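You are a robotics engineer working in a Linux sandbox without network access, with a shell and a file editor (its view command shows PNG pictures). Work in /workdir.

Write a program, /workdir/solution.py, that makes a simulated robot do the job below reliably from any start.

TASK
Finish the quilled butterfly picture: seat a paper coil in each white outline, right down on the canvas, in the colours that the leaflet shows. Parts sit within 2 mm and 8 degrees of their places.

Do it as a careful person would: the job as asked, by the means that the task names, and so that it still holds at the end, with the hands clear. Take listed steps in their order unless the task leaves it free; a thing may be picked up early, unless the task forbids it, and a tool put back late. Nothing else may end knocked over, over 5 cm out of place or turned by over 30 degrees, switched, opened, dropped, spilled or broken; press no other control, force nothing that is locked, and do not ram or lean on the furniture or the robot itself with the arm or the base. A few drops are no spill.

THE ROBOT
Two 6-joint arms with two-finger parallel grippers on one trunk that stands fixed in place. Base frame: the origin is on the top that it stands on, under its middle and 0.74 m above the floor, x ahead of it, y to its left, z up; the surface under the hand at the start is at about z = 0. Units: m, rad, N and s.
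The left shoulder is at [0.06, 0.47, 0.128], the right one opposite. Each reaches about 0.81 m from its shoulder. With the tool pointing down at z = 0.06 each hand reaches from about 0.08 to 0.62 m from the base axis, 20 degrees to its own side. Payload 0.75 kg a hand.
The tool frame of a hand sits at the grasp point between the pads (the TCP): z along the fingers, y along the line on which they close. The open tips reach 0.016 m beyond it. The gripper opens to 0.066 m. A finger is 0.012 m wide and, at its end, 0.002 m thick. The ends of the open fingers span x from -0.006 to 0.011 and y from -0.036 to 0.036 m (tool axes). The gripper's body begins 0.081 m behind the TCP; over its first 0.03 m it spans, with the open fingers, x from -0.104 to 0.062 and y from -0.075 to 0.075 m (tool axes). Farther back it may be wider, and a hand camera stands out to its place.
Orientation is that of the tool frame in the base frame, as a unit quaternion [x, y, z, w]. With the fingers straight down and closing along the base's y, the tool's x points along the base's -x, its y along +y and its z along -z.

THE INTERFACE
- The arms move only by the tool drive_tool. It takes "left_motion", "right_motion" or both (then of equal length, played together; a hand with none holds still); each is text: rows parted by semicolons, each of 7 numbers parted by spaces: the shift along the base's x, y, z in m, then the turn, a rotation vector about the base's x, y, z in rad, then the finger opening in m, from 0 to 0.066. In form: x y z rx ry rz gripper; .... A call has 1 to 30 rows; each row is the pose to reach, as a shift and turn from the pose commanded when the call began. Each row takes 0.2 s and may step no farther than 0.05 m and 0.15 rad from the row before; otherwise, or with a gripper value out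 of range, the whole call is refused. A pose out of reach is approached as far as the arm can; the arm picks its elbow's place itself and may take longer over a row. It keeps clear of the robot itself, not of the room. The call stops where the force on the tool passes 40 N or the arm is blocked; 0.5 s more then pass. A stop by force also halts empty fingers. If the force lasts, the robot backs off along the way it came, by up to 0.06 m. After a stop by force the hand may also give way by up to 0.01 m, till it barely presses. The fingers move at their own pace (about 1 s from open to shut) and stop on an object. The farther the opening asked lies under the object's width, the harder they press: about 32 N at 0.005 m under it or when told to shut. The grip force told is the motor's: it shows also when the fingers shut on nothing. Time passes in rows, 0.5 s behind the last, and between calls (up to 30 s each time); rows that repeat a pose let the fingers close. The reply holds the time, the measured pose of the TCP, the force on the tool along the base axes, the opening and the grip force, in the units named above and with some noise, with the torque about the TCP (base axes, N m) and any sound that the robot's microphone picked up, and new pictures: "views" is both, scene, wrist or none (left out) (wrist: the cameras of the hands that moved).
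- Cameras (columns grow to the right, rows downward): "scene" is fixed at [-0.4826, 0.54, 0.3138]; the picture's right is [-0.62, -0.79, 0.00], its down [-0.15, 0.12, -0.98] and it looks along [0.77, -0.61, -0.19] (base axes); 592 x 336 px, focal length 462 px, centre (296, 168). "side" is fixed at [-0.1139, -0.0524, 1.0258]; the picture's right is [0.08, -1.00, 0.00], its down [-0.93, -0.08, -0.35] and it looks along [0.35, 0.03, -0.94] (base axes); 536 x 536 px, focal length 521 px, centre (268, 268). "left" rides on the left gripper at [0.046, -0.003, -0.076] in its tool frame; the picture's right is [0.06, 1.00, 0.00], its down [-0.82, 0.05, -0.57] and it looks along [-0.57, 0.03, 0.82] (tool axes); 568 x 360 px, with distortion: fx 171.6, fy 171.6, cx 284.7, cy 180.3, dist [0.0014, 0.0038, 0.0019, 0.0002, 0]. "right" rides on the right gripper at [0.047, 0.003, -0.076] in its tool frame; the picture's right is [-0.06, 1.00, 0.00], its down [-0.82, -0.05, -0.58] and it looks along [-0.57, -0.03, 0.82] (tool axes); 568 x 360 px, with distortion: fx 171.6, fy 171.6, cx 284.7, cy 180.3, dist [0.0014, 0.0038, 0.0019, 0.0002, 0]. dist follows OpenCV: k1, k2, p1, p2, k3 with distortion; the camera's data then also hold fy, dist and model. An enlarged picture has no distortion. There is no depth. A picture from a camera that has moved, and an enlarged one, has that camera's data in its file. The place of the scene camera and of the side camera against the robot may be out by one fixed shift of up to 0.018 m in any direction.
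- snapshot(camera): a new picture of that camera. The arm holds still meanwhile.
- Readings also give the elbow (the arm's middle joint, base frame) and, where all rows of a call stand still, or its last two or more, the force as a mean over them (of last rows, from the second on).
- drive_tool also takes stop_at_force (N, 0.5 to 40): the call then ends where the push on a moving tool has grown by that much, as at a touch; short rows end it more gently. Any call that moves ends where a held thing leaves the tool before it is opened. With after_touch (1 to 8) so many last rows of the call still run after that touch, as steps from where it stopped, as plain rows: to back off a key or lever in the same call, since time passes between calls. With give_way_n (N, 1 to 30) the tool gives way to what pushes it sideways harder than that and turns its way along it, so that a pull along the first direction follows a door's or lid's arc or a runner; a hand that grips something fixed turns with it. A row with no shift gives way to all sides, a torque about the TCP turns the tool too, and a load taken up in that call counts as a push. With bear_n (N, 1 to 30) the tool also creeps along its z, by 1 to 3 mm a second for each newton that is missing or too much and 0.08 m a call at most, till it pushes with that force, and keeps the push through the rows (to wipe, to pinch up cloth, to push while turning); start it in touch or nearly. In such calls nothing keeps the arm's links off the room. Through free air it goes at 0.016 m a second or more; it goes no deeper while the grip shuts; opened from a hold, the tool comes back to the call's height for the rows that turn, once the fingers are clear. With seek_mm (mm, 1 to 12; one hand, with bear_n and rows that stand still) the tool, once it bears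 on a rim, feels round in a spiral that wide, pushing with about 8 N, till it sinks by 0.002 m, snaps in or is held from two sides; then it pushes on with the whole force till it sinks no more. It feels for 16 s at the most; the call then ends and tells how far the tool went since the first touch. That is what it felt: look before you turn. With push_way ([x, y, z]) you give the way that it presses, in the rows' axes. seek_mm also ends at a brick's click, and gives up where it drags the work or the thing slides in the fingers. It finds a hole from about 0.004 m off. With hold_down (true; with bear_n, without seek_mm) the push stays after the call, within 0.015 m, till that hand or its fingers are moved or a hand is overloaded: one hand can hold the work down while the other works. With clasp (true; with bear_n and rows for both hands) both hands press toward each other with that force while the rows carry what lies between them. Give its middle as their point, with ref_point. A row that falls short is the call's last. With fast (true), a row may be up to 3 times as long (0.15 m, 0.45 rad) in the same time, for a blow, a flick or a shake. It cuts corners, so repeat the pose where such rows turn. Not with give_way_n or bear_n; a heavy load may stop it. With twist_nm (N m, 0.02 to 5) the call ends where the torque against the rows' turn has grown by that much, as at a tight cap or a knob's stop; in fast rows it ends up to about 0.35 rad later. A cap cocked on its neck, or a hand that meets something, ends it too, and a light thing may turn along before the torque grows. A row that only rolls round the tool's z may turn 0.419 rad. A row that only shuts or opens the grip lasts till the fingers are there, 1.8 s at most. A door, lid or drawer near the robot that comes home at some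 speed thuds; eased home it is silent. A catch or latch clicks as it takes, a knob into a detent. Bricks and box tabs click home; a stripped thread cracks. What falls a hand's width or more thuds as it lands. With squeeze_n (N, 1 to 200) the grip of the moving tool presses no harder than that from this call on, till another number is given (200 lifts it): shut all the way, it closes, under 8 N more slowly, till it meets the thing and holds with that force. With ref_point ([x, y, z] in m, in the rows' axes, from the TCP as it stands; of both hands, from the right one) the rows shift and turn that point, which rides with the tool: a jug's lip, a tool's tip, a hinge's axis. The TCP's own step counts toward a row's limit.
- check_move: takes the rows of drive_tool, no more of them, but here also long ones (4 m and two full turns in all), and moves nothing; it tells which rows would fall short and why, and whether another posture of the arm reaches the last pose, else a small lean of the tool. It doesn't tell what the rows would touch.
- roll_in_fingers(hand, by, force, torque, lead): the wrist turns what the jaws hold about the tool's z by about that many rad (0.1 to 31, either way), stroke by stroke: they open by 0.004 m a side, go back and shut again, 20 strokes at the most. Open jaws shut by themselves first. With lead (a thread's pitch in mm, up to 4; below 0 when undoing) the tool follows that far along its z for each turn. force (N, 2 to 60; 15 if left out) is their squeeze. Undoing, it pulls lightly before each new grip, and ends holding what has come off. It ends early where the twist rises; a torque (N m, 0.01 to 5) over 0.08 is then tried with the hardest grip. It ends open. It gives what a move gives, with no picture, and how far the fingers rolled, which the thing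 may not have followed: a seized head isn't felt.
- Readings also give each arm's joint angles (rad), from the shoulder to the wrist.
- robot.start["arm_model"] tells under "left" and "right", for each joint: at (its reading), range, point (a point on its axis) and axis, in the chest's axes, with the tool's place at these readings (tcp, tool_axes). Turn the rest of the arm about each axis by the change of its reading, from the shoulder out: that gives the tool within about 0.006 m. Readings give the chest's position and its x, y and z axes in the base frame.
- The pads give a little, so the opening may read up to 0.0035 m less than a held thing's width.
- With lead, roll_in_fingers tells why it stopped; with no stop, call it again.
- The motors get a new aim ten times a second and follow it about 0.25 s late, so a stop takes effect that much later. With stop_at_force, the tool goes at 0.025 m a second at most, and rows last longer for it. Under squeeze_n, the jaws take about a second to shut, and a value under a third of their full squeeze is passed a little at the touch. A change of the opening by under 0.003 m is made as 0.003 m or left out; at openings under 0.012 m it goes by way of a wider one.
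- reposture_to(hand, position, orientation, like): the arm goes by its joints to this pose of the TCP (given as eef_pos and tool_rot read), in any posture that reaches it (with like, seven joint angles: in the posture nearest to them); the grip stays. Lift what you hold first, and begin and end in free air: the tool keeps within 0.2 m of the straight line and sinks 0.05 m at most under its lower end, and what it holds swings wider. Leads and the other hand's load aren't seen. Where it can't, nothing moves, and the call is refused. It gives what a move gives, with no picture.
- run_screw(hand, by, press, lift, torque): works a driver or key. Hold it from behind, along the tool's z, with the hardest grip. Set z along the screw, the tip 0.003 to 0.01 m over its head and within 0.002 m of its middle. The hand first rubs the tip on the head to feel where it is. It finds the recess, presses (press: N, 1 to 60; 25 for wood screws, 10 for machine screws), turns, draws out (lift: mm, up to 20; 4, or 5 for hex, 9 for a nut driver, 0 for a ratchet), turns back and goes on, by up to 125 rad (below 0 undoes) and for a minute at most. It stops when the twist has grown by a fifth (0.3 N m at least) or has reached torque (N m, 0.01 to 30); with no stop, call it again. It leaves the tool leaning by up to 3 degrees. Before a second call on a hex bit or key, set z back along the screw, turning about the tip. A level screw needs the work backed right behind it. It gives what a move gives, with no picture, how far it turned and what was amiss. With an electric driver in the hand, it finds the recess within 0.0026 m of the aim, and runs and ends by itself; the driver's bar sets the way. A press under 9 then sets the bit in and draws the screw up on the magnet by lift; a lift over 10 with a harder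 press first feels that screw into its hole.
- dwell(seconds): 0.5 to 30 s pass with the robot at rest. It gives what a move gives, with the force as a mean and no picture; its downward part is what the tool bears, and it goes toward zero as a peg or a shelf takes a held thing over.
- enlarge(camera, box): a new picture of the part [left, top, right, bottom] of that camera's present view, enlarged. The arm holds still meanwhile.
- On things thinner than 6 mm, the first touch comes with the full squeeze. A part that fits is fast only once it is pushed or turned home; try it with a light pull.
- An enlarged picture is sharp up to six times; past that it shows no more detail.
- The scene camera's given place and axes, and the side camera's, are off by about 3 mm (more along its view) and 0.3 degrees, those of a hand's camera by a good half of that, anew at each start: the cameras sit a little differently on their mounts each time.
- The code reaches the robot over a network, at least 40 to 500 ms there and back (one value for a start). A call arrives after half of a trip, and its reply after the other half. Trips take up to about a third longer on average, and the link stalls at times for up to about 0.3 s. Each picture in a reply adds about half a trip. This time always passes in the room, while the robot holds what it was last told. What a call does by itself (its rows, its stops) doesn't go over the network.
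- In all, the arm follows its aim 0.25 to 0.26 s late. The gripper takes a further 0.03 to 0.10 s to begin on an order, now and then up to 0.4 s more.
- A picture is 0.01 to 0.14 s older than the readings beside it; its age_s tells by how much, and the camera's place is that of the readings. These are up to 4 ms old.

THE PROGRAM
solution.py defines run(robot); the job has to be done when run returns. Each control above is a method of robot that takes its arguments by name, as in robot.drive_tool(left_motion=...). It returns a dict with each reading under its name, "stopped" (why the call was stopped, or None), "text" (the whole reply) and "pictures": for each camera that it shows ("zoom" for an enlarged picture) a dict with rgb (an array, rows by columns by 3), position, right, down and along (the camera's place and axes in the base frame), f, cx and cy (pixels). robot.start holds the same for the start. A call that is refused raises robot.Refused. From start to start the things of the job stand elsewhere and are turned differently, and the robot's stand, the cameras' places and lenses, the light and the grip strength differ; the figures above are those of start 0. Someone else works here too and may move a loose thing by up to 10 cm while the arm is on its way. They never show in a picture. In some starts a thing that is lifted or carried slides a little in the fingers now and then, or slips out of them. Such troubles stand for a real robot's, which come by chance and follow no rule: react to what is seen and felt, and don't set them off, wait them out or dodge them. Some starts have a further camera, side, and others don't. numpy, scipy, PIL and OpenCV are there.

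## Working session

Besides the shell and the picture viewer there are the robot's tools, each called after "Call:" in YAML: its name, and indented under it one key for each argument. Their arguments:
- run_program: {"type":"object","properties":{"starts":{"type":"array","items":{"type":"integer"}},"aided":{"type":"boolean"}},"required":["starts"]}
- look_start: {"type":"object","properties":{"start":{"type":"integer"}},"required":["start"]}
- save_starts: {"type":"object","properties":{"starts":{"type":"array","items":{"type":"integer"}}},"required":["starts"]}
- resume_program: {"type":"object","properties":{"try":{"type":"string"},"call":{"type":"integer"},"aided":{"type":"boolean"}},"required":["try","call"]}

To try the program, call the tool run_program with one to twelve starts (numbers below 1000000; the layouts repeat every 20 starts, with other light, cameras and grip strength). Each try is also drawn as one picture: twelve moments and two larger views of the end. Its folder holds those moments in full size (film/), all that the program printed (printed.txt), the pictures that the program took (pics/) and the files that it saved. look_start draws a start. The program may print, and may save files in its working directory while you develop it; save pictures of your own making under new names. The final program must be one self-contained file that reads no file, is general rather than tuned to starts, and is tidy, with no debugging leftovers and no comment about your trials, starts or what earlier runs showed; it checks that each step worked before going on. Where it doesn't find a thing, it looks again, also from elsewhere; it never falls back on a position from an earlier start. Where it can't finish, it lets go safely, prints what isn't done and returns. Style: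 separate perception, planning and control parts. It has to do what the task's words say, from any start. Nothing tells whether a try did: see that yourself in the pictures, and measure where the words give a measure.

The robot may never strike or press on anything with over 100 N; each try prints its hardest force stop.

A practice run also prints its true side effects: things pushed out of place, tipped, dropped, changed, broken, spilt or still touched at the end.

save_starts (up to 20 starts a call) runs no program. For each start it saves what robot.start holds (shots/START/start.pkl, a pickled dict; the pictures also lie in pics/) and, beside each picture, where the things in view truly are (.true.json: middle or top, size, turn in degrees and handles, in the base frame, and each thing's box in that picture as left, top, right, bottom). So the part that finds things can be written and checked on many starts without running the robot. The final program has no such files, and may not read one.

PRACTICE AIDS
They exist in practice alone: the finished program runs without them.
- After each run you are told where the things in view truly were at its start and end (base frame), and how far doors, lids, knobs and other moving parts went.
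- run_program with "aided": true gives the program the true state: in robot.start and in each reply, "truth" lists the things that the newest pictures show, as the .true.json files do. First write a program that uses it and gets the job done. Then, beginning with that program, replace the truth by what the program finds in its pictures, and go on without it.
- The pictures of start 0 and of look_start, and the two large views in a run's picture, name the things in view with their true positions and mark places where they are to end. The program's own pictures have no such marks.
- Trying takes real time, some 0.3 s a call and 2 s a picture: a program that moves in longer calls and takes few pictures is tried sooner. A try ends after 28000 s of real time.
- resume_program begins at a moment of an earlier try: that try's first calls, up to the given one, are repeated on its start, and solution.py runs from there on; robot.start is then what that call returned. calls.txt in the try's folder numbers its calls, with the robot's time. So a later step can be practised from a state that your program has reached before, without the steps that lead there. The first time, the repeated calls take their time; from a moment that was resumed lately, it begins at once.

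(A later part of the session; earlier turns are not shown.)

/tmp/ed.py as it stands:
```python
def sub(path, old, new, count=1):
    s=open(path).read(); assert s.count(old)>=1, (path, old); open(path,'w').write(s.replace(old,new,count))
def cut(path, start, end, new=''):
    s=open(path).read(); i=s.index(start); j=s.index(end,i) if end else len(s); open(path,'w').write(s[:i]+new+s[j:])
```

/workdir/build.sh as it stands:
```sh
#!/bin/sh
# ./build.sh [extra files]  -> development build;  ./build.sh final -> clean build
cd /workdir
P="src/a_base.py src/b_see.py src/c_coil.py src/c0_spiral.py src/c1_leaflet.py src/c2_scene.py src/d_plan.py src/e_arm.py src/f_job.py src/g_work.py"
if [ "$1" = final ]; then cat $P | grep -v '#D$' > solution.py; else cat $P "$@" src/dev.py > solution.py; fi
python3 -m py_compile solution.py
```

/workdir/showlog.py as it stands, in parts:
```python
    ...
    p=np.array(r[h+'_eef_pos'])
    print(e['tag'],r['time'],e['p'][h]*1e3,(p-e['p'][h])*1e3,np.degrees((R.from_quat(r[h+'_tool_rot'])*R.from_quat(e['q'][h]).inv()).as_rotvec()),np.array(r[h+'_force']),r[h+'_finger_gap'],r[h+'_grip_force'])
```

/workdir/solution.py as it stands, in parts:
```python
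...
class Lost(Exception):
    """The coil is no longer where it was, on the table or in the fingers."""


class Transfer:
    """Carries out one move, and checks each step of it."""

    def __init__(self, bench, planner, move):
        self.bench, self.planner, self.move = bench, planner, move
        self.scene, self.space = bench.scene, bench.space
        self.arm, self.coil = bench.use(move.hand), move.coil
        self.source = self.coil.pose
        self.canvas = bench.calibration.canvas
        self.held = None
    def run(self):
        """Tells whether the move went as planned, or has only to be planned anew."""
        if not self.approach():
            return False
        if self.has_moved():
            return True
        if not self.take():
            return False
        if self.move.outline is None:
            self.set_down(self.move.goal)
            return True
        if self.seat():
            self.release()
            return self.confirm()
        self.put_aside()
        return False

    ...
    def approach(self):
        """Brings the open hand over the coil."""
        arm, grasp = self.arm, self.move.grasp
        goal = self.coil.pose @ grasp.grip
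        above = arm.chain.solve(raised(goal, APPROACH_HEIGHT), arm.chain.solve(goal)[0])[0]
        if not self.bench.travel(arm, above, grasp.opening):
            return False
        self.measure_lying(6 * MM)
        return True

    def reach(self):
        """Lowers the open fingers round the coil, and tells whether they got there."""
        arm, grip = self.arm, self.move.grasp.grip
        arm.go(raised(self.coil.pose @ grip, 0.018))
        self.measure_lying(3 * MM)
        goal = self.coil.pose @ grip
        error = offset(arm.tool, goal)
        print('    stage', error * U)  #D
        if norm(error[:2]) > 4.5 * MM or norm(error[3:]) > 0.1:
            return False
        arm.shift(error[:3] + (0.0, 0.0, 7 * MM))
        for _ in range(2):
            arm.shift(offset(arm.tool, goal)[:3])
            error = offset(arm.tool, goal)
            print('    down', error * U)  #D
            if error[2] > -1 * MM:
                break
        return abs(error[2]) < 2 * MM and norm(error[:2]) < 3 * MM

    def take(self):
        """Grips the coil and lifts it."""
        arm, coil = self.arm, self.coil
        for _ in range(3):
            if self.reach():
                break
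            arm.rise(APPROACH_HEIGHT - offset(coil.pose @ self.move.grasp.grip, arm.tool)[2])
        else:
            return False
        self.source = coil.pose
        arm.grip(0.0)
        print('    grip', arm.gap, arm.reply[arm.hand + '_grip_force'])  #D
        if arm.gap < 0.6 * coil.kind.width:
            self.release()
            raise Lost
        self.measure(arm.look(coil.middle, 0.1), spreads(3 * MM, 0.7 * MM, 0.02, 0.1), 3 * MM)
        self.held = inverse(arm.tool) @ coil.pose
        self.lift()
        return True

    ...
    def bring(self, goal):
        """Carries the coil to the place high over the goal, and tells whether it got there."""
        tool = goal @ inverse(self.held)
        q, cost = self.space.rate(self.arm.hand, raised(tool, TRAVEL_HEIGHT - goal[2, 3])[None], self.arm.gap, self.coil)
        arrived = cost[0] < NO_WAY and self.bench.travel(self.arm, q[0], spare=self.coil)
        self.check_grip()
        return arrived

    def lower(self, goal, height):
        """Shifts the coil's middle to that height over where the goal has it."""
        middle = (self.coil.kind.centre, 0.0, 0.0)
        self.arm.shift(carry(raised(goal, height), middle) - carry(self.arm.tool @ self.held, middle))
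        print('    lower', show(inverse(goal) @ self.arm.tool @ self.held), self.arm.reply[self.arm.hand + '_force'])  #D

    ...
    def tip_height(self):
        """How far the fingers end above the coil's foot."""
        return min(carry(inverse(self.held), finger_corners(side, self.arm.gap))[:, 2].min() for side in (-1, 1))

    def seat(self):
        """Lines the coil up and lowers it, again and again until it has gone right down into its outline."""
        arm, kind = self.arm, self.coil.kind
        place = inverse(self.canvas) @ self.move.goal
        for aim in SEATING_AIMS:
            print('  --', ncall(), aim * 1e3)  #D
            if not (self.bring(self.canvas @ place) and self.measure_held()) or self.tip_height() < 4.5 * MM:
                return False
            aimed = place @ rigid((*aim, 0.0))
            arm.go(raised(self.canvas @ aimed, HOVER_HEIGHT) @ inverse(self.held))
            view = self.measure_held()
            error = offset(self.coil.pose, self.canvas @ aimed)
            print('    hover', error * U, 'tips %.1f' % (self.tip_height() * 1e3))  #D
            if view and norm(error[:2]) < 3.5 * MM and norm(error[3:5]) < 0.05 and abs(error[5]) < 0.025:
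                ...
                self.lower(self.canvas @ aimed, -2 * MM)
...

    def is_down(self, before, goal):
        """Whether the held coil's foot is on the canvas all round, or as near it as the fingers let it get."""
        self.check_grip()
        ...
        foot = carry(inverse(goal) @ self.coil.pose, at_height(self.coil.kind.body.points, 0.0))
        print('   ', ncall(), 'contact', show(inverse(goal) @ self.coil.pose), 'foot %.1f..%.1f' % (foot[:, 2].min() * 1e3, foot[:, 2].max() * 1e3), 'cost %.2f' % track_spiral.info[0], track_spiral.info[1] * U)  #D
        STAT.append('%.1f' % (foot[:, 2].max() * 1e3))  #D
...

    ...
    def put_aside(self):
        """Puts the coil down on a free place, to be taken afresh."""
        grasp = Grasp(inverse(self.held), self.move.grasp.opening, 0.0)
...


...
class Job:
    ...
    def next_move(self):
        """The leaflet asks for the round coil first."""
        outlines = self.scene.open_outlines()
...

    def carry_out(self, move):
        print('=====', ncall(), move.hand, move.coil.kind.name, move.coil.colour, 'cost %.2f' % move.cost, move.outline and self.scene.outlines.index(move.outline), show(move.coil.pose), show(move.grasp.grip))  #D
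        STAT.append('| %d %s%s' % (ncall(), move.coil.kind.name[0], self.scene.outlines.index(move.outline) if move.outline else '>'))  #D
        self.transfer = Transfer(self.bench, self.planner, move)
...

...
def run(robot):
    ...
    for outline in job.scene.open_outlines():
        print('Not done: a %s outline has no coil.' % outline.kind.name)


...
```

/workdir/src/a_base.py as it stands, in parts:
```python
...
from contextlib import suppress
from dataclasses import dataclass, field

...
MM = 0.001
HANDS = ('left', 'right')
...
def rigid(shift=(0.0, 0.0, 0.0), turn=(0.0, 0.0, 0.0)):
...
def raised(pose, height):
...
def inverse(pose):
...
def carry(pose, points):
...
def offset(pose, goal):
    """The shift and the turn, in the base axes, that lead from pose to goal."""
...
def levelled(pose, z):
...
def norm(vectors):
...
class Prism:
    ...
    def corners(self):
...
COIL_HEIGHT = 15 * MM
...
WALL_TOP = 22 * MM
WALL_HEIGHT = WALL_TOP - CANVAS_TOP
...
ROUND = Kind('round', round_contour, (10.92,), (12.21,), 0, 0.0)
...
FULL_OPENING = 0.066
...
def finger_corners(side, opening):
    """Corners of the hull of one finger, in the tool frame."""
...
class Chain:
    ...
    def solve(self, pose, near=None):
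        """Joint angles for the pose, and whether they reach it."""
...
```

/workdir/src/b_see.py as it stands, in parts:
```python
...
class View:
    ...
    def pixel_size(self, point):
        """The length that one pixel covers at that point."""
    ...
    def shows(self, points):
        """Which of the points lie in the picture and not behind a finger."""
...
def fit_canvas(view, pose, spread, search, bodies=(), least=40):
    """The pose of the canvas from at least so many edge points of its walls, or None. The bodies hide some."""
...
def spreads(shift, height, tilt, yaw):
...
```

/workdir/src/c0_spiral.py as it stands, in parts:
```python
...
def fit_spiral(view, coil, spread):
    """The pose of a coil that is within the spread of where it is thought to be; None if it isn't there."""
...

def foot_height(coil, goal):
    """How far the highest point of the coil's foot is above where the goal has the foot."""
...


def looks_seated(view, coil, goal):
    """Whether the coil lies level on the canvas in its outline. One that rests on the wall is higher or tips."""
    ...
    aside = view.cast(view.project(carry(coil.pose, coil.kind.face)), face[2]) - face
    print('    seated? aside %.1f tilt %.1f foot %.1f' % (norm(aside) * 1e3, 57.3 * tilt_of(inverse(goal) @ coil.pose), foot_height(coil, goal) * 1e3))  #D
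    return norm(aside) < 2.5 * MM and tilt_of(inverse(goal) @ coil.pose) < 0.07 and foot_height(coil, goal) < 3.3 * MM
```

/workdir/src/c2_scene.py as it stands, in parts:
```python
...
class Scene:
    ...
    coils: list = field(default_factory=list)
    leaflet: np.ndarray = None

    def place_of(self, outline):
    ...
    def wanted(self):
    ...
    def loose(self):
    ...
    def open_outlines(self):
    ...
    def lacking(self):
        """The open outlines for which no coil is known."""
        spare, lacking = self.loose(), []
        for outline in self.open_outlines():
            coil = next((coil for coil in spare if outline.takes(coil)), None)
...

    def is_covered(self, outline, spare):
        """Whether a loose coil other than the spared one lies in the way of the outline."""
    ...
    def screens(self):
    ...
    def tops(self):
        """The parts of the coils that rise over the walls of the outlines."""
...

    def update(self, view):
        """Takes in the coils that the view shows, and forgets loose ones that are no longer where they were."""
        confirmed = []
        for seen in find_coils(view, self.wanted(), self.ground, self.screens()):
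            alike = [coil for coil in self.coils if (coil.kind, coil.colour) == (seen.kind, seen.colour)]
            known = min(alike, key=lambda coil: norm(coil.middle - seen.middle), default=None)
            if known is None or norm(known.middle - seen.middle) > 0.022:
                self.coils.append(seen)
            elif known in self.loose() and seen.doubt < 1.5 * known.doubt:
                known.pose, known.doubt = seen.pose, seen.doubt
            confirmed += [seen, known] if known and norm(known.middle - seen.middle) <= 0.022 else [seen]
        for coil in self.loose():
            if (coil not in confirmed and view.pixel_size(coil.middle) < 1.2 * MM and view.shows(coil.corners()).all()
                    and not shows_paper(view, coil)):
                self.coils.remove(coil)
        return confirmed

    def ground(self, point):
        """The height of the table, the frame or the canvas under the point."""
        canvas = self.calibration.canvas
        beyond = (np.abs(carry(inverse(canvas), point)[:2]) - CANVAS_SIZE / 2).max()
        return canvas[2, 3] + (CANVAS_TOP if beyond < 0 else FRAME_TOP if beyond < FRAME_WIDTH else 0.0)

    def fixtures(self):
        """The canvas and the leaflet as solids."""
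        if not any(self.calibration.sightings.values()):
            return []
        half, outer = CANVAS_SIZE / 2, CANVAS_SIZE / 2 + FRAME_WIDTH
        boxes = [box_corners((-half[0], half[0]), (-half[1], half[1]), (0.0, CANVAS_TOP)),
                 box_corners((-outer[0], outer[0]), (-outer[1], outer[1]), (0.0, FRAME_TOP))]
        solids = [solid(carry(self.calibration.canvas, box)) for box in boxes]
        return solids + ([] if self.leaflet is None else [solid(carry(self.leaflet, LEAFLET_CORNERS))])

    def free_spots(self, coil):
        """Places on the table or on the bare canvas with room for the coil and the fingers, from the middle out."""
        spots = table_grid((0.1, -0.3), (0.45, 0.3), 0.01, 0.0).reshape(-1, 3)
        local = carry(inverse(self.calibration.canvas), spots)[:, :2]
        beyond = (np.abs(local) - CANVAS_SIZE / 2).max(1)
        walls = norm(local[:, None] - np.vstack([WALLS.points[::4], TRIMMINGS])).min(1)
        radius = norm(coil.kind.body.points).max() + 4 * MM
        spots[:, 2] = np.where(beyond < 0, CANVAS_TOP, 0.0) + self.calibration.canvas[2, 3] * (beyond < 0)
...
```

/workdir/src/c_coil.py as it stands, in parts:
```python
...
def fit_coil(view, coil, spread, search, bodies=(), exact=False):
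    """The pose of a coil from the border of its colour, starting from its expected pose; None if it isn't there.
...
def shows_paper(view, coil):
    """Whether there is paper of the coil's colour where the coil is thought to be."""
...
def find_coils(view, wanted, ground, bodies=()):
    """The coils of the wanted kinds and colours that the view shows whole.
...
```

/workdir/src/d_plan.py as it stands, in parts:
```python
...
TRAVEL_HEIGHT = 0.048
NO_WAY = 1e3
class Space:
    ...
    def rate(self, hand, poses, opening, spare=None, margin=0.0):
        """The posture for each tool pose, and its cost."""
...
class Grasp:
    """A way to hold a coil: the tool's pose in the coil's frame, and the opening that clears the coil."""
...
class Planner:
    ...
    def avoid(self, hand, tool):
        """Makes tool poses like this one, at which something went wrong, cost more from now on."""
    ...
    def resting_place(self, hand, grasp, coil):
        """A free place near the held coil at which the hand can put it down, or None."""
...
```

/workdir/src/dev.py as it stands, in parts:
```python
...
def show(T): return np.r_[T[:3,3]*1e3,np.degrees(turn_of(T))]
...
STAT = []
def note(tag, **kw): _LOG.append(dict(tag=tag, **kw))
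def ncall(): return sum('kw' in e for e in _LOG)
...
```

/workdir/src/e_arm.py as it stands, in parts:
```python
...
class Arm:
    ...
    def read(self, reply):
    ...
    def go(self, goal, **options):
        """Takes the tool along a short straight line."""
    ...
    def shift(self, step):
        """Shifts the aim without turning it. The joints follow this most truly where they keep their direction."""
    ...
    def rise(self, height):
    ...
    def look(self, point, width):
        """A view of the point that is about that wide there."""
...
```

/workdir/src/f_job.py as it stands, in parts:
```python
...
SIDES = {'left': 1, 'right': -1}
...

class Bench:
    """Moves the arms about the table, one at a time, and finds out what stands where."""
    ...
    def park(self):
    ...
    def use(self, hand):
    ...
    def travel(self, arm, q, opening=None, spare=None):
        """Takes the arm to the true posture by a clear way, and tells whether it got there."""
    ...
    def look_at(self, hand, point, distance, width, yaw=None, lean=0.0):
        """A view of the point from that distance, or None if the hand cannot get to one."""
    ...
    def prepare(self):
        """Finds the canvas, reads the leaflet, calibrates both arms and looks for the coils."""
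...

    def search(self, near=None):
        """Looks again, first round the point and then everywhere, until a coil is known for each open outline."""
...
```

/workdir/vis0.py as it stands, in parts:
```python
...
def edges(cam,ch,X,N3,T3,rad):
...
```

```bash
cd /workdir && cat > src/g_work.py <<'EOF'


# ======================================================================================================
# Control: moving one coil
# ======================================================================================================

APPROACH_HEIGHT = 0.04
HOVER_HEIGHT = WALL_HEIGHT + 10 * MM
# The hand sinks as its fingers close, by this share of its distance from the shoulder.
SINKING = 0.004
# Where the coil is aimed, in the frame of its outline, on the first and on later attempts to seat it.
SEATING_AIMS = MM * np.array([(0, 0), (0, 0), (-0.6, 0), (0.6, 0), (0, 0.6), (0, -0.6)])


class Lost(Exception):
    """The coil is no longer where it was, on the table or in the fingers."""


class Transfer:
    """Carries out one move, and checks each step of it."""

    def __init__(self, bench, planner, move):
        self.bench, self.planner, self.move = bench, planner, move
        self.scene, self.space = bench.scene, bench.space
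        self.arm, self.coil = bench.use(move.hand), move.coil
        self.source = self.coil.pose
        self.canvas = bench.calibration.canvas
        self.held = None
        self.spiral_error = np.eye(4)

    def run(self):
        """Tells whether the move went as planned, or has only to be planned anew."""
        if not self.approach():
            return self.give_up(self.source)
        if self.has_moved():
            return True
        if not self.take():
            return self.give_up(self.source)
        if self.move.outline is None:
            return self.set_down(self.move.goal) or self.give_up(self.move.goal)
        if not self.seat():
            self.put_aside()
            return False
        self.release()
        return self.confirm()

    def give_up(self, pose):
        """Has the planner avoid this grasp for a coil at that pose."""
        self.planner.avoid(self.arm.hand, pose @ self.move.grasp.grip)
        return False

    def measure_lying(self):
        if not self.scene.locate(self.arm.look(self.coil.middle, 0.16), self.coil):
            raise Lost

    def has_moved(self):
        change = offset(self.source, self.coil.pose)
        return norm(change[:2]) > 9 * MM or abs(change[5]) > 0.25

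    def approach(self):
        """Brings the open hand over the coil."""
        arm, grasp = self.arm, self.move.grasp
        goal = self.coil.pose @ grasp.grip
        above = arm.chain.solve(raised(goal, APPROACH_HEIGHT), arm.chain.solve(goal)[0])[0]
        if not self.bench.travel(arm, above, grasp.opening):
            return False
        self.measure_lying()
        return True

    def reach(self):
        """Lowers the open fingers round the coil, and tells whether they got there."""
        arm, grip = self.arm, self.move.grasp.grip
        if not arm.go(raised(self.coil.pose @ grip, 0.018)):
            return False
        self.measure_lying()
        goal = raised(self.coil.pose @ grip, SINKING * norm(self.coil.middle - arm.chain.shoulder))
        error = offset(arm.tool, goal)
        print('    stage', error * U)  #D
        if norm(error[:2]) > 4.5 * MM or norm(error[3:]) > 0.1 or not arm.shift(error[:3] + (0.0, 0.0, 7 * MM)):
            return False
        for _ in range(2):
            moved = arm.shift(offset(arm.tool, goal)[:3])
            error = offset(arm.tool, goal)
            print('    down', error * U)  #D
            if error[2] > -1 * MM or not moved:
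                break
        return abs(error[2]) < 2 * MM and norm(error[:2]) < 3 * MM

    def take(self):
        """Grips the coil and lifts it."""
        arm, coil = self.arm, self.coil
        for _ in range(3):
            if self.reach():
                break
            STAT.append('r')  #D
            arm.rise(APPROACH_HEIGHT - offset(coil.pose @ self.move.grasp.grip, arm.tool)[2])
        else:
            return False
        self.source = coil.pose
        arm.grip(0.0)
        print('    grip', arm.gap, arm.reply[arm.hand + '_grip_force'])  #D
        if not self.grips():
            self.release()
            return False
        follow_coil(arm.look(coil.middle, 0.1), coil, spreads(5 * MM, 1 * MM, 0.03, 0.13), spreads(8 * MM, 2 * MM, 0.13, 0.7))
        self.held = inverse(arm.tool) @ coil.pose
        self.lift()
        return True

    def grips(self):
        return self.arm.gap > 0.6 * self.coil.kind.width

    def check_grip(self):
        self.coil.pose = self.arm.tool @ self.held
        if not self.grips():
            print('# DROP', ncall(), show(self.coil.pose))  #D
            self.held = None
            self.arm.rise(max(TRAVEL_HEIGHT - self.coil.pose[2, 3], 0.01))
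            raise Lost

    def lift(self):
        self.arm.rise(max(TRAVEL_HEIGHT - (self.arm.tool @ self.held)[2, 3], 0.01))
        self.check_grip()

    def bring(self, goal):
        """Carries the coil to the place high over the goal, and tells whether it got there."""
        tool = goal @ inverse(self.held)
        q, cost = self.space.rate(self.arm.hand, raised(tool, TRAVEL_HEIGHT - goal[2, 3])[None], self.arm.gap, self.coil)
        arrived = cost[0] < NO_WAY and self.bench.travel(self.arm, q[0], spare=self.coil)
        self.check_grip()
        return arrived

    def lower(self, goal, height):
        """Shifts the coil's middle to that height over where the goal has it."""
        middle = (self.coil.kind.centre, 0.0, 0.0)
        self.arm.shift(carry(raised(goal, height), middle) - carry(self.arm.tool @ self.held, middle))
        print('    lower', show(inverse(goal) @ self.arm.tool @ self.held), self.arm.reply[self.arm.hand + '_force'])  #D

    def view_held(self):
        """Finds the held coil, which may have slid or tipped, by its spiral. Gives the view, or None."""
        self.check_grip()
        view = self.arm.look(self.coil.middle, 0.12)
        found = follow_coil(view, self.coil, spreads(4 * MM, 2 * MM, 0.06, 0.07), spreads(10 * MM, 5 * MM, 0.37, 0.19))
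        return view if found else None

    def measure_held(self):
        """Measures the held coil by its edges, and the canvas under it in the same view, and tells if it could."""
        view = self.view_held()
        if view is None:
            return False
        others = [other.corners() for other in self.scene.coils if other is not self.coil]
        fit = fit_coil(view, self.coil, spreads(2 * MM, 1.5 * MM, 0.04, 0.05), 1.5 * MM, others, exact=True)
        print('    exact', fit and (fit.visible, round(fit.share, 2)), fit and offset(self.coil.pose, fit.pose) * U)  #D
        self.spiral_error = inverse(self.coil.pose) @ fit.pose if fit else np.eye(4)
        self.coil.pose = self.coil.pose @ self.spiral_error
        self.held = inverse(view.tool) @ self.coil.pose
        self.canvas = self.scene.canvas_in(view, self.canvas)
        return True

    def tip_height(self):
        """How far the fingers end above the coil's foot."""
        return min(carry(inverse(self.held), finger_corners(side, self.arm.gap))[:, 2].min() for side in (-1, 1))

    def seat(self):
        """Lines the coil up and lowers it, again and again until it has gone right down into its outline."""
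        place = inverse(self.canvas) @ self.move.goal
        for aim in SEATING_AIMS:
            print('  --', ncall(), aim * 1e3)  #D
            if not self.bring(self.canvas @ place):
                break
            if not self.measure_held() or self.tip_height() < 4.5 * MM:
                STAT.append('tips%.1f' % (self.tip_height() * 1e3))  #D
                return False
            aimed = place @ rigid((*aim, 0.0))
            if self.hover(aimed):
                self.lower(self.canvas @ aimed, WALL_HEIGHT + 3 * MM)
                self.lower(self.canvas @ aimed, -2 * MM)
                if self.is_down(self.canvas @ place):
                    return True
            else: STAT.append('h')  #D
            self.lift()
        return self.give_up(self.move.goal)

    def hover(self, place):
        """Holds the coil close over that place of the canvas, and tells whether it is lined up with it."""
        self.arm.go(raised(self.canvas @ place, HOVER_HEIGHT) @ inverse(self.held))
        seen = self.measure_held()
        error = offset(self.coil.pose, self.canvas @ place)
        print('    hover', error * U, 'tips %.1f' % (self.tip_height() * 1e3))  #D
        return seen and norm(error[:2]) < 3.5 * MM and norm(error[3:5]) < 0.05 and abs(error[5]) < 0.025

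    def is_down(self, goal):
        """Whether the held coil's foot is on the canvas all round, or as near it as the fingers let it get."""
        view = self.view_held()
        if view is None:
            STAT.append('t')  #D
            return False
        self.coil.pose = self.coil.pose @ self.spiral_error
        self.held = inverse(view.tool) @ self.coil.pose
        print('   ', ncall(), 'contact', show(inverse(goal) @ self.coil.pose), 'foot %.1f' % (foot_height(self.coil, goal) * 1e3))  #D
        STAT.append('%.1f' % (foot_height(self.coil, goal) * 1e3))  #D
        return foot_height(self.coil, goal) < 1.5 * MM + max(WALL_HEIGHT - self.tip_height(), 0.0)

    def release(self):
        self.arm.grip(min(max(self.arm.gap, self.coil.kind.width) + 0.009, FULL_OPENING))
        self.held = None
        self.arm.rise(APPROACH_HEIGHT)

    def confirm(self):
        """Looks at the coil that was let go, and tells whether it sits in its outline."""
        view = self.arm.look(self.coil.middle, 0.14)
        if self.scene.check_seat(view, self.scene.canvas_in(view, self.canvas), self.move.outline, self.coil):
            return True
        STAT.append('UNSEATED')  #D
        self.measure_lying()
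        return False

    def set_down(self, goal):
        """Puts the coil down at the goal and tells so, or else back where it came from."""
        arrived = self.bring(goal)
        if not arrived:
            goal = self.source
            if not self.bring(goal):
                goal = levelled(self.coil.pose, self.scene.ground(self.coil.middle))
        if self.view_held():
            self.held = inverse(self.arm.tool) @ self.coil.pose
        self.arm.go(raised(goal, 0.016) @ inverse(self.held))
        self.lower(goal, 6 * MM)
        self.lower(goal, -1.5 * MM)
        self.check_grip()
        self.release()
        self.coil.pose = goal
        self.measure_lying()
        return arrived

    def put_aside(self):
        """Puts the coil down on a free place, to be taken afresh."""
        grasp = Grasp(inverse(self.held), self.move.grasp.opening, 0.0)
        goal = self.planner.resting_place(self.arm.hand, grasp, self.coil)
        self.set_down(self.source if goal is None else goal)


# ======================================================================================================
# The job
# ======================================================================================================

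class Job:
    ROUNDS = 3
    MOST_MOVES = 50
    MOST_FAILURES = 7

    def __init__(self, robot):
        self.bench = Bench(robot)
        self.scene = self.bench.scene
        self.planner = Planner(self.scene, self.bench.space)
        self.refused = robot.Refused
        self.moves_left = self.MOST_MOVES
        self.transfer = None

    def next_move(self):
        """The leaflet asks for the round coil first."""
        coils = [coil for coil in self.scene.loose() if coil.failures < self.MOST_FAILURES]
        outlines = self.scene.open_outlines()
        first = [outline for outline in outlines if outline.kind is ROUND]
        return self.planner.next_move(coils, first) or self.planner.next_move(coils, outlines)

    def carry_out(self, move):
        print('=====', ncall(), move.hand, move.coil.kind.name, move.coil.colour, 'cost %.2f' % move.cost, move.outline and self.scene.outlines.index(move.outline), show(move.coil.pose), show(move.grasp.grip))  #D
        STAT.append('| %d %s%s' % (ncall(), move.coil.kind.name[0], self.scene.outlines.index(move.outline) if move.outline else '>'))  #D
        self.moves_left -= 1
        self.transfer = Transfer(self.bench, self.planner, move)
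        try:
            if not self.transfer.run():
                STAT.append('FAIL')  #D
                move.coil.failures += 1
                self.bench.look_round(move.coil.middle)
                self.bench.search()
        except Lost:
            STAT.append('LOST')  #D
            self.scene.lose(move.coil)
            self.bench.search(move.coil.middle)

    def inspect(self):
        """Looks at every seated coil once more. One that is no longer down in its outline counts as loose."""
        unchecked = [outline for outline in self.scene.outlines if outline.coil]
        while unchecked:
            first = unchecked.pop(0)
            view = self.bench.close_up(first.coil.middle)
            if view is None:
                continue
            canvas = self.scene.canvas_in(view, self.bench.calibration.canvas)
            if not self.scene.check_seat(view, canvas, first, first.coil):
                STAT.append('REDO%d' % self.scene.outlines.index(first))  #D
                first.coil = None
            unchecked = [outline for outline in unchecked if not (
                view.shows(outline.coil.corners()).all() and self.scene.check_seat(view, canvas, outline, outline.coil))]

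    def run(self):
        self.bench.prepare()
        for _ in range(self.ROUNDS):
            self.bench.search()
            while self.moves_left and (move := self.next_move()):
                self.carry_out(move)
            STAT.append('| %d' % ncall())  #D
            self.inspect()
            if not self.scene.open_outlines():
                break
            self.bench.recheck()
        self.bench.look_at(self.bench.active.hand, self.bench.calibration.canvas[:3, 3] + (0, 0, WALL_TOP), 0.25, 0.42, 0.0)  #D
        note('final')  #D

    def withdraw(self):
        """Puts down what is still in the hand, and takes the hand out of the way."""
        if self.transfer and self.transfer.held is not None:
            with suppress(Lost, self.refused):
                self.transfer.put_aside()
        with suppress(self.refused):
            self.bench.park()


def run(robot):
    job = Job(robot)
    try:
        job.run()
    except Exception as trouble:
        print('Not done: %s (%s).' % (trouble, type(trouble).__name__))
        print(''.join('# ' + line + '\n' for line in _tb.format_exc().split('\n')))  #D
    job.withdraw()
    for outline in job.scene.open_outlines():
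        print('Not done: a %s outline has no coil.' % outline.kind.name)
EOF
python3 - <<'EOF'
exec(open('/tmp/ed.py').read())
sub('src/c0_spiral.py','def foot_height(','''def follow_coil(view, coil, *choices):
    """Updates the coil's pose with the first of the spreads that finds it, and tells whether one did."""
    for spread in choices:
        pose = fit_spiral(view, coil, spread)
        note('spiral', kind=coil.kind.name, colour=coil.colour, before=coil.pose, pose=pose, spread=spread)  #D
        print('   ', ncall(), 'spiral %.2f' % fit_spiral.score, pose is not None and offset(coil.pose, pose) * U)  #D
        if pose is not None:
            coil.pose = pose
            return True
    return False


def foot_height(''')
S='src/c2_scene.py'
sub(S,"""    leaflet: np.ndarray = None
""","""    lost: list = field(default_factory=list)
    leaflet: np.ndarray = None
""")
sub(S,'''        """The open outlines for which no coil is known."""
        spare, lacking = self.loose(), []
''','''        """The open outlines for which no coil is known, or only one that close looks keep missing."""
        spare, lacking = [coil for coil in self.loose() if self.losses(coil) < 2], []
''')
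sub(S,'''    def is_covered(''','''    def lose(self, coil):
        self.coils.remove(coil)
        self.lost.append(coil)

    def losses(self, coil):
        """How often a coil like this one was missed at its place."""
        return sum(lost.colour == coil.colour and norm(lost.middle - coil.middle) < 0.015 for lost in self.lost)

    def is_covered(''')
cut(S,"    def update(self, view):","    def ground(",'''    def update(self, view):
        """Takes in the coils that the view shows, and forgets loose ones that are no longer where they were."""
        confirmed = []
        for seen in find_coils(view, self.wanted(), self.ground, self.screens()):
            known = next((coil for coil in self.coils if (coil.kind, coil.colour) == (seen.kind, seen.colour)
                          and norm(coil.middle - seen.middle) < 0.022), None)
            if known is None:
                seen.failures = self.losses(seen)
                self.coils.append(seen)
            elif known in self.loose() and seen.doubt < 1.5 * known.doubt:
                known.pose, known.doubt = seen.pose, seen.doubt
            confirmed.append(known or seen)
        for coil in self.loose():
            if (coil not in confirmed and view.pixel_size(coil.middle) < 1.2 * MM and view.shows(coil.corners()).all()
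                    and not shows_paper(view, coil)):
                self.coils.remove(coil)

    def locate(self, view, coil):
        """Updates a loose coil from a close view, and tells whether the view shows it.

        It may have been turned, or have tipped on a wall. Seen too flat for its spiral, it is known by its edges."""
        seen = replace(coil)
        if not follow_coil(view, seen, spreads(8 * MM, 1 * MM, 0.02, 0.19), spreads(0.02, 2 * MM, 0.05, np.pi),
                           spreads(0.012, 5 * MM, 0.37, 0.37)):
            alike = [other.corners() for other in self.coils if other is not coil and other.colour == coil.colour]
            fit = fit_coil(view, coil, spreads(6 * MM, 0.5 * MM, 0.005, 0.15), 6 * MM, alike)
            print('    edges', fit and (fit.visible, round(fit.share, 2)), fit and offset(coil.pose, fit.pose) * U)  #D
            STAT.append('e')  #D
            if fit is None:
                return False
            seen.pose = fit.pose
        if any(norm(other.middle - seen.middle) < 0.012 for other in self.coils if other is not coil):
            return False
        coil.pose, coil.doubt = levelled(seen.pose, seen.middle[2] - COIL_HEIGHT / 2), 0.0
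        return True

    def canvas_in(self, view, expected):
        """The canvas as this view shows it, since it has play in its frame and the calibration is not exact."""
        fit = fit_canvas(view, expected, spreads(1.5 * MM, 1 * MM, 0.004, 0.004), 2.5 * MM, self.tops(), 12)
        note('canvas', before=expected, pose=fit and fit.pose, bodies=self.tops())  #D
        print('    canvas', fit and (fit.visible, round(fit.share, 2)), fit and offset(expected @ inverse(fit.pose) @ rigid(fit.pivot), rigid(fit.pivot)) * U)  #D
        if not fit: STAT.append('c')  #D
        return fit.pose if fit else expected

    def check_seat(self, view, canvas, outline, coil):
        """Enters the coil as seated if the view, in which the canvas has that pose, shows it so. Tells whether it does."""
        goal = canvas @ outline.pose
        seen = replace(coil, pose=goal)
        if not (follow_coil(view, seen, spreads(4 * MM, 3 * MM, 0.1, 0.05)) and looks_seated(view, seen, goal)):
            return False
        outline.coil, coil.pose = coil, self.place_of(outline)
        return True

''')
sub('src/a_base.py',"import dataclass, field","import dataclass, field, replace")
F='src/f_job.py'
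cut(F,"    def search(self",None,'''    def look_round(self, point, turn=0.0):
        """Takes in what lies round the point."""
        hand = hand_for(point)
        view = self.look_at(hand, (*point[:2], 0.0), 0.28, 0.5, turn * SIDES[hand])
        if view:
            self.scene.update(view)

    def close_up(self, point):
        """A close view of the point, by the hand in use if it can get one; else None."""
        first = self.active.hand if self.active else hand_for(point)
        views = (self.look_at(hand, point, 0.16, 0.2) for hand in sorted(HANDS, key=lambda hand: hand != first))
        return next((view for view in views if view), None)

    def search(self, near=None):
        """Looks again, first round the point and then everywhere, until a coil is known for each open outline."""
        stops = []
        if near is not None:
            stops += [(near + (shift, 0.0, 0.0), 0.0) for shift in (0.0, -0.1, 0.1)]
        for turn in (-0.6, 0.5):
            stops += [((x, y * side), turn) for side in (1, -1) for y in (0.12, 0.38)
                      for x in (0.0, 0.13, 0.26, 0.39, 0.52)]
        for place, turn in stops:
            if not self.scene.lacking():
                break
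            STAT.append('s')  #D
            self.look_round(place, turn)

    def recheck(self):
        """Looks closely at each loose coil, and forgets those that aren't there."""
        for coil in self.scene.loose():
            view = self.close_up(coil.middle)
            if view and not self.scene.locate(view, coil):
                self.scene.lose(coil)
''')
sub(F,'''class Bench:''','''def hand_for(point):
    return 'left' if point[1] > 0 else 'right'


class Bench:''')
EOF
sed -n '/def look_at/,/return None/p' src/f_job.py; ./build.sh && echo built
```

```text
    def look_at(self, hand, point, distance, width, yaw=None, lean=0.0):
        """A view of the point from that distance, or None if the hand cannot get to one."""
        arm, point = self.use(hand), np.array(point, float)
        for q in self.space.viewpoints(hand, point, distance, yaw, lean, near=arm.q)[:2]:
            if self.travel(arm, q, FULL_OPENING):
                return arm.look(point, width)
        return None
built
```

```bash
cd /workdir && python3 - <<'EOF'
exec(open('/tmp/ed.py').read())
sub('src/g_work.py',"""            self.release()
            return False
        follow_coil(""","""            self.release()
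            self.give_up(self.source)
            raise Lost
        follow_coil(""")
EOF
./build.sh
```

```text
(no output)
```

Call:
run_program:
  starts: [25,31]

```text
start 25: the program ran to its end; ended at 622 s after 365 calls; force stops 0; side effects: none; picture: runs/030_start25/film.png
truly, at the start (base frame, m): round coil middle [0.236, 0.127, 0.008], turned 171.0 degrees; petal coil middle [0.332, 0.318, 0.008], turned 31.0 degrees; petal coil middle [0.14, 0.307, 0.008], turned -27.0 degrees; petal coil middle [0.038, -0.211, 0.008], turned -137.0 degrees; petal coil middle [0.009, 0.123, 0.008], turned -85.0 degrees; petal coil middle [0.11, -0.345, 0.008], turned -129.0 degrees; petal coil middle [0.314, 0.15, 0.008], turned 93.0 degrees; leaf coil middle [0.36, -0.219, 0.008], turned -73.0 degrees; leaf coil middle [0.258, -0.349, 0.008], turned 49.0 degrees; wing coil middle [0.149, -0.201, 0.008], turned 148.0 degrees; wing coil middle [0.177, -0.404, 0.008], turned 60.0 degrees; leaflet middle [0.528, -0.051, 0.133], turned -81.0 degrees; outlined canvas middle [0.18, -0.03, 0.011], turned -90.0 degrees; dye tub middle [0.61, 0.27, 0.027], turned -105.0 degrees; quilling class sign middle [0.58, 0.42, 0.036], turned -74.0 degrees; ribbon reel middle [0.6, -0.39, 0.011], turned -90.0 degrees
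truly, at the end (base frame, m): round coil middle [0.202, 0.012, 0.025], turned 81.0 degrees; petal coil middle [0.223, -0.024, 0.025], turned -60.0 degrees; petal coil middle [0.224, 0.048, 0.025], turned 60.0 degrees; petal coil middle [0.181, -0.025, 0.025], turned -120.0 degrees; petal coil middle [0.182, 0.048, 0.025], turned 119.0 degrees; petal coil middle [0.161, 0.012, 0.025], turned 180.0 degrees; petal coil middle [0.244, 0.012, 0.025], turned 0.0 degrees; leaf coil middle [0.127, -0.077, 0.025], turned 125.0 degrees; leaf coil middle [0.105, -0.005, 0.025], turned 80.0 degrees; wing coil middle [0.232, -0.087, 0.025], turned 40.0 degrees; wing coil middle [0.215, -0.123, 0.025], turned -90.0 degrees; quilling class sign middle [0.58, 0.42, 0.036], turned -74.0 degrees; varnish tub middle [0.58, -0.49, 0.04], turned -90.0 degrees; ribbon reel middle [0.525, -0.59, 0.011], turned -90.0 degrees; ribbon reel middle [0.6, -0.39, 0.011], turned -90.0 degrees; ribbon reel middle [0.51, -0.66, 0.011], turned -90.0 degrees
# CUT 228 None ["right hand out of reach, approached as far as the arm can: row 13 (row 13: the arm would meet the robot's body; short by 0.007 m and 0.035 rad)"]
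# CUT 232 None ["right hand out of reach, approached as far as the arm can: row 9 (row 9: the arm would meet the robot's body; short by 0.01 m and 0.052 rad)"]
# | 49 r0 -2.7 | 69 p1 -0.2 | 88 p2 -0.1 | 107 p3 -0.6 | 126 w7 -0.4 | 148 l9 -0.9 | 168 p> | 187 p4 0.3 | 207 l10 -0.3 | 227 p> FAIL | 231 w> FAIL | 235 p> | 253 p6 -1.1 | 273 p5 c 5.3 h h c 0.8 | 311 w> | 330 w8 -0.3 | 352 c || 365 calls

start 31: the program ran to its end; ended at 4132 s after 2720 calls; force stops 2, the hardest at 60 N; side effects: none; picture: runs/030_start31/film.png
truly, at the start (base frame, m): round coil middle [0.088, 0.223, 0.008], turned 60.0 degrees; petal coil middle [0.312, 0.272, 0.008], turned 178.0 degrees; petal coil middle [0.231, 0.281, 0.008], turned -147.0 degrees; petal coil middle [-0.018, -0.164, 0.008], turned 13.0 degrees; petal coil middle [0.028, 0.195, 0.008], turned -92.0 degrees; petal coil middle [0.125, -0.292, 0.008], turned -19.0 degrees; petal coil middle [0.296, 0.215, 0.008], turned 70.0 degrees; leaf coil middle [0.357, -0.158, 0.008], turned 173.0 degrees; leaf coil middle [0.293, -0.25, 0.008], turned 155.0 degrees; wing coil middle [0.178, -0.211, 0.008], turned 4.0 degrees; wing coil middle [0.227, -0.439, 0.008], turned 123.0 degrees; outlined canvas middle [0.18, -0.03, 0.011], turned -90.0 degrees; leaflet middle [0.506, -0.089, 0.133], turned -93.0 degrees; dye tub middle [0.61, 0.27, 0.027], turned -105.0 degrees; quilling class sign middle [0.58, 0.42, 0.036], turned -74.0 degrees
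truly, at the end (base frame, m): round coil middle [0.202, 0.012, 0.025], turned -31.0 degrees; petal coil middle [0.181, 0.047, 0.025], turned 120.0 degrees; petal coil middle [0.244, 0.011, 0.025], turned 0.0 degrees; petal coil middle [0.181, -0.025, 0.025], turned -120.0 degrees; petal coil middle [0.16, 0.011, 0.025], turned -180.0 degrees; petal coil middle [0.223, -0.024, 0.025], turned -60.0 degrees; petal coil middle [0.223, 0.047, 0.025], turned 60.0 degrees; leaf coil middle [0.329, -0.142, 0.01], turned 106.0 degrees; leaf coil middle [0.128, -0.077, 0.025], turned 125.0 degrees; wing coil middle [0.232, -0.088, 0.025], turned 40.0 degrees; wing coil middle [0.215, -0.123, 0.025], turned -90.0 degrees; varnish tub middle [0.58, -0.49, 0.04], turned -90.0 degrees; quilling class sign middle [0.58, 0.42, 0.036], turned -74.0 degrees; ribbon reel middle [0.525, -0.59, 0.011], turned -90.0 degrees; ribbon reel middle [0.6, -0.39, 0.011], turned -90.0 degrees; ribbon reel middle [0.51, -0.66, 0.011], turned -90.0 degrees
OST | 481 l10 e LOST | 486 l10 e LOST s s s s s s s s s s s s s | 515 l> e LOST s s | 522 l10 e LOST s s | 530 l10 e LOST | 534 l10 e LOST s s s s s s s s s s s s s s s s s s s s s s s s s s s s s s s s s s s s s s s s s s s | 629 l10 e LOST s s s s s s s s s s s s s s s s s s s s s s s s s s s s s s s s s s s s s s s s s s s | 723 l10 e LOST s s s s s s s s s s s s s s s s s s s s s s s s s s s s s s s s s s s s s s s s s s s | 817 l10 e LOST s s s s s s s s s s s s s s s s s s s s s s s s s s s s s s s s s s s s s s s s s s s | 911 l10 FAIL s s s s s s s s s s s s s s s s s s s s s s s s s s s s s s s s s s s s s s s s | 995 l10 e LOST s s s s s s s s s s s s s s s s s s s s s s s s s s s s s s s s s s s s s s s s s s s | 1089 l10 FAIL s s s s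 s s s s s s s s s s s s s s s s s s s s s s s s s s s s s s s s s s s s | 1173 l> e LOST s s s s s s s s s s s s s s s s s s s s s s s s s s s s s s s s s s s s s s s s s s s | 1265 l10 FAIL s s s s s s s s s s s s s s s s s s s s s s s s s s s s s s s s s s s s s s s s | 1349 l10 e LOST s s s s s s s s s s s s s s s s s s s s s s s s s s s s s s s s s s s s s s s s s s s | 1441 l10 e LOST s s s s s s s s s s s s s s s s s s s s s s s s s s s s s s s s s s s s s s s s s s s | 1533 l10 e LOST s s s s s s s s s s s s s s s s s s s s s s s s s s s s s s s s s s s s s s s s s s s | 1625 l10 e LOST s s s s s s s s s s s s s s s s s s s s s s s s s s s s s s s s s s s s s s s s s s s | 1717 l10 e LOST s s s s s s s s s s s s s s s s s s s s s s s s s s s s s s s s s s s s s s s s s s s | 1811 REDO7 c REDO8 e e e s s s s s s s s s s s s s s s s s s s s s s s s s s s s s s s s s s s s s s s s | 1919 w7 FAIL s s s s s s s s s s s s s s s s s s s s s s s s s s s s s s s s s s s s s s s s | 2003 w7 FAIL s s s s s s s s s s s s s s s s s s s s s s s s s s s s s s s s s s s s s s s s | 2087 w8 FAIL s s s s s s s s s s s s s s s s s s s s s s s s s s s s s s s s s s s s s s s s | 2171 w8 FAIL s s s s s s s s s s s s s s s s s s s s s s s s s s s s s s s s s s s s s s s s | 2255 w7 r c 0.2 | 2280 w8 r r 0.5 | 2312 l> e LOST s s s s s s s s s s s s s s s s s s s s s s s s s s s s s s s s s s s s s s s s s s s | 2405 l> FAIL s s s s s s s s s s s s s s s s s s s s s s s s s s s s s s s s s s s s s s s s | 2489 REDO7 c REDO8 e e s s s s s s s s s s s s s s s s s s s s s s s s s s s s s s s s s s s s s s s s | 2593 w7 r r r FAIL s s s s s s s s s s s s s s s s s s s s s s s s s s s s s s s s s s s s s s s s | 2700 e e || 2720 calls
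```

```bash
cd /workdir; grep '^#' runs/030_start31/trace.txt | cut -c1-700 | head -30; grep -n "=====" runs/030_start31/trace.txt | head -24 | cut -c1-160
```

```text
# CUT 179 stopped in row 7 (right hand): the held thing left the tool; the commanded pose is now the measured one []
# DROP 180 [ 320.41 -130.86   46.01    5.66  -16.37  132.98]
# CUT 428 stopped in row 6 (left hand): the force on the tool passed its limit at 60 N (the readings are from after the stop); the commanded pose is now the measured one []
# CUT 430 stopped in row 3 (left hand): the force on the tool passed its limit at 54 N (the readings are from after the stop); the commanded pose is now the measured one []
# | 47 r0 -0.6 | 68 p2 -0.3 | 89 p3 -0.4 | 109 p4 0.1 | 129 p1 -0.1 | 150 w7 -0.4 | 169 l9 LOST s | 184 l9 5.2 3.6 2.0 FAIL | 230 l9 e LOST s | 234 w8 -0.4 UNSEATED FAIL | 258 p> | 276 p5 -0.1 | 295 p> | 314 p6 3.9 0.2 | 341 w8 0.1 | 360 l9 e LOST s s s s s s s s s s s s | 387 l10 e LOST s | 391 l10 e LOST s | 397 l9 -0.3 | 417 l10 e LOST s s s s s s s s s s s s | 449 l10 e LOST s s s s s s s s s s s s s | 477 l10 e LOST | 481 l10 e LOST | 486 l10 e LOST s s s s s s s s s s s s s | 515 l> e LOST s s | 522 l10 e LOST s s | 530 l10 e LOST | 534 l10 e LOST s s s s s s s s s s s s s s s s s s s s s s s s s s s s s s s s s s s s s s s s s s s | 629 l10 e LOST s s s s s s s s s s s s s s s s s s s
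1:===== 47 left round yellow cost 0.12 0 [ 91.97 223.61   0.31   0.     0.     0.  ] [   2.12    0.     25.07   -0.   -171.41   -0.  ]
24:===== 68 left petal purple cost 0.00 2 [227.88 277.27   0.31   0.     0.    33.39] [  1.    0.   24.5   0.  180.    0. ]
46:===== 89 left petal purple cost 0.00 3 [ 304.54  225.69    0.31   -0.     -0.   -110.04] [  1.    0.   24.5   0.  180.    0. ]
69:===== 109 left petal pink cost 0.00 4 [308.07 272.35   0.31   0.     0.    -2.5 ] [  1.    0.   24.5   0.  180.    0. ]
91:===== 129 right petal pink cost 0.00 1 [ 135.64 -294.63    0.31    0.      0.    161.25] [  1.    0.   24.5   0.  180.    0. ]
113:===== 150 right wing orange cost 0.00 7 [ 186.33 -210.32    0.31   -0.     -0.   -173.48] [  1.    0.   24.5   0.  180.    0. ]
135:===== 169 right leaf green cost 0.45 9 [ 358.8  -160.92    0.31    0.      0.    174.18] [   3.24    0.     25.26   -0.   -162.81   -0.  ]
145:===== 184 right leaf green cost 0.45 9 [ 294.92 -252.06    0.31    0.      0.    153.78] [   3.24    0.     25.26   -0.   -162.81   -0.  ]
193:===== 230 right leaf green cost 0.45 9 [ 333.13 -140.89    0.31    0.      0.    109.13] [ -1.33   0.    25.85   0.   162.81   0.  ]
198:===== 234 right wing orange cost 1.63 8 [ 224.59 -436.62    0.31    0.      0.    -63.24] [   4.77    0.     24.94   -0.   -151.35   -0.  ]
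222:===== 258 left petal pink cost 7.00 None [ 32.41 185.36   0.31   0.     0.    87.19] [   9.87   -5.55   21.53 -107.68 -107.68  -33.31]
233:===== 276 left petal pink cost 0.11 5 [121.07 199.86  -0.1    0.     0.    60.16] [   2.12    0.     25.07   -0.   -171.41   -0.  ]
255:===== 295 right petal purple cost 6.77 None [  -5.38 -160.51    0.31   -0.     -0.   -167.69] [ -5.67   1.09  21.67  12.74 133.67  -5.39]
266:===== 314 right petal purple cost 0.12 6 [ 171.32 -212.     -0.66    0.      0.    119.74] [   2.12    0.     25.07   -0.   -171.41   -0.  ]
300:===== 341 right wing orange cost 0.00 8 [ 217.51 -127.46   15.34    0.      0.     89.6 ] [  1.    0.   24.5   0.  180.    0. ]
322:===== 360 right leaf green cost 0.45 9 [ 332.37 -142.89    0.31    0.      0.    105.42] [ -1.33   0.    25.85   0.   162.81   0.  ]
327:===== 387 left leaf green cost 5.82 10 [608.37 571.35   0.31   0.     0.    87.09] [ -0.     2.15  25.96 114.69 114.69 -23.25]
332:===== 391 left leaf green cost 5.80 10 [584.58 548.51   0.31   0.     0.    32.09] [   0.      4.     25.18  114.69 -114.69   23.25]
337:===== 397 right leaf green cost 0.83 9 [ 170.56 -119.2    16.59    0.      0.     59.84] [ -1.33   0.    25.85   0.   162.81   0.  ]
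359:===== 417 left leaf green cost 5.80 10 [587.65 551.84   0.31   0.     0.    59.59] [   0.      4.     25.18  114.69 -114.69   23.25]
366:===== 449 left leaf green cost 5.82 10 [608.56 571.44   0.31   0.     0.    87.09] [ -0.     2.15  25.96 114.69 114.69 -23.25]
371:===== 477 right leaf green cost 5.85 10 [ 328.89 -143.21    0.31    0.      0.    105.42] [   0.      4.     25.18  114.69 -114.69   23.25]
376:===== 481 left leaf green cost 5.80 10 [592.25 548.53   0.31   0.     0.    41.25] [   0.      4.     25.18  114.69 -114.69   23.25]
381:===== 486 left leaf green cost 5.82 10 [589.61 570.44   0.31   0.     0.   110.01] [ -0.     2.15  25.96 114.69 114.69 -23.25]
```

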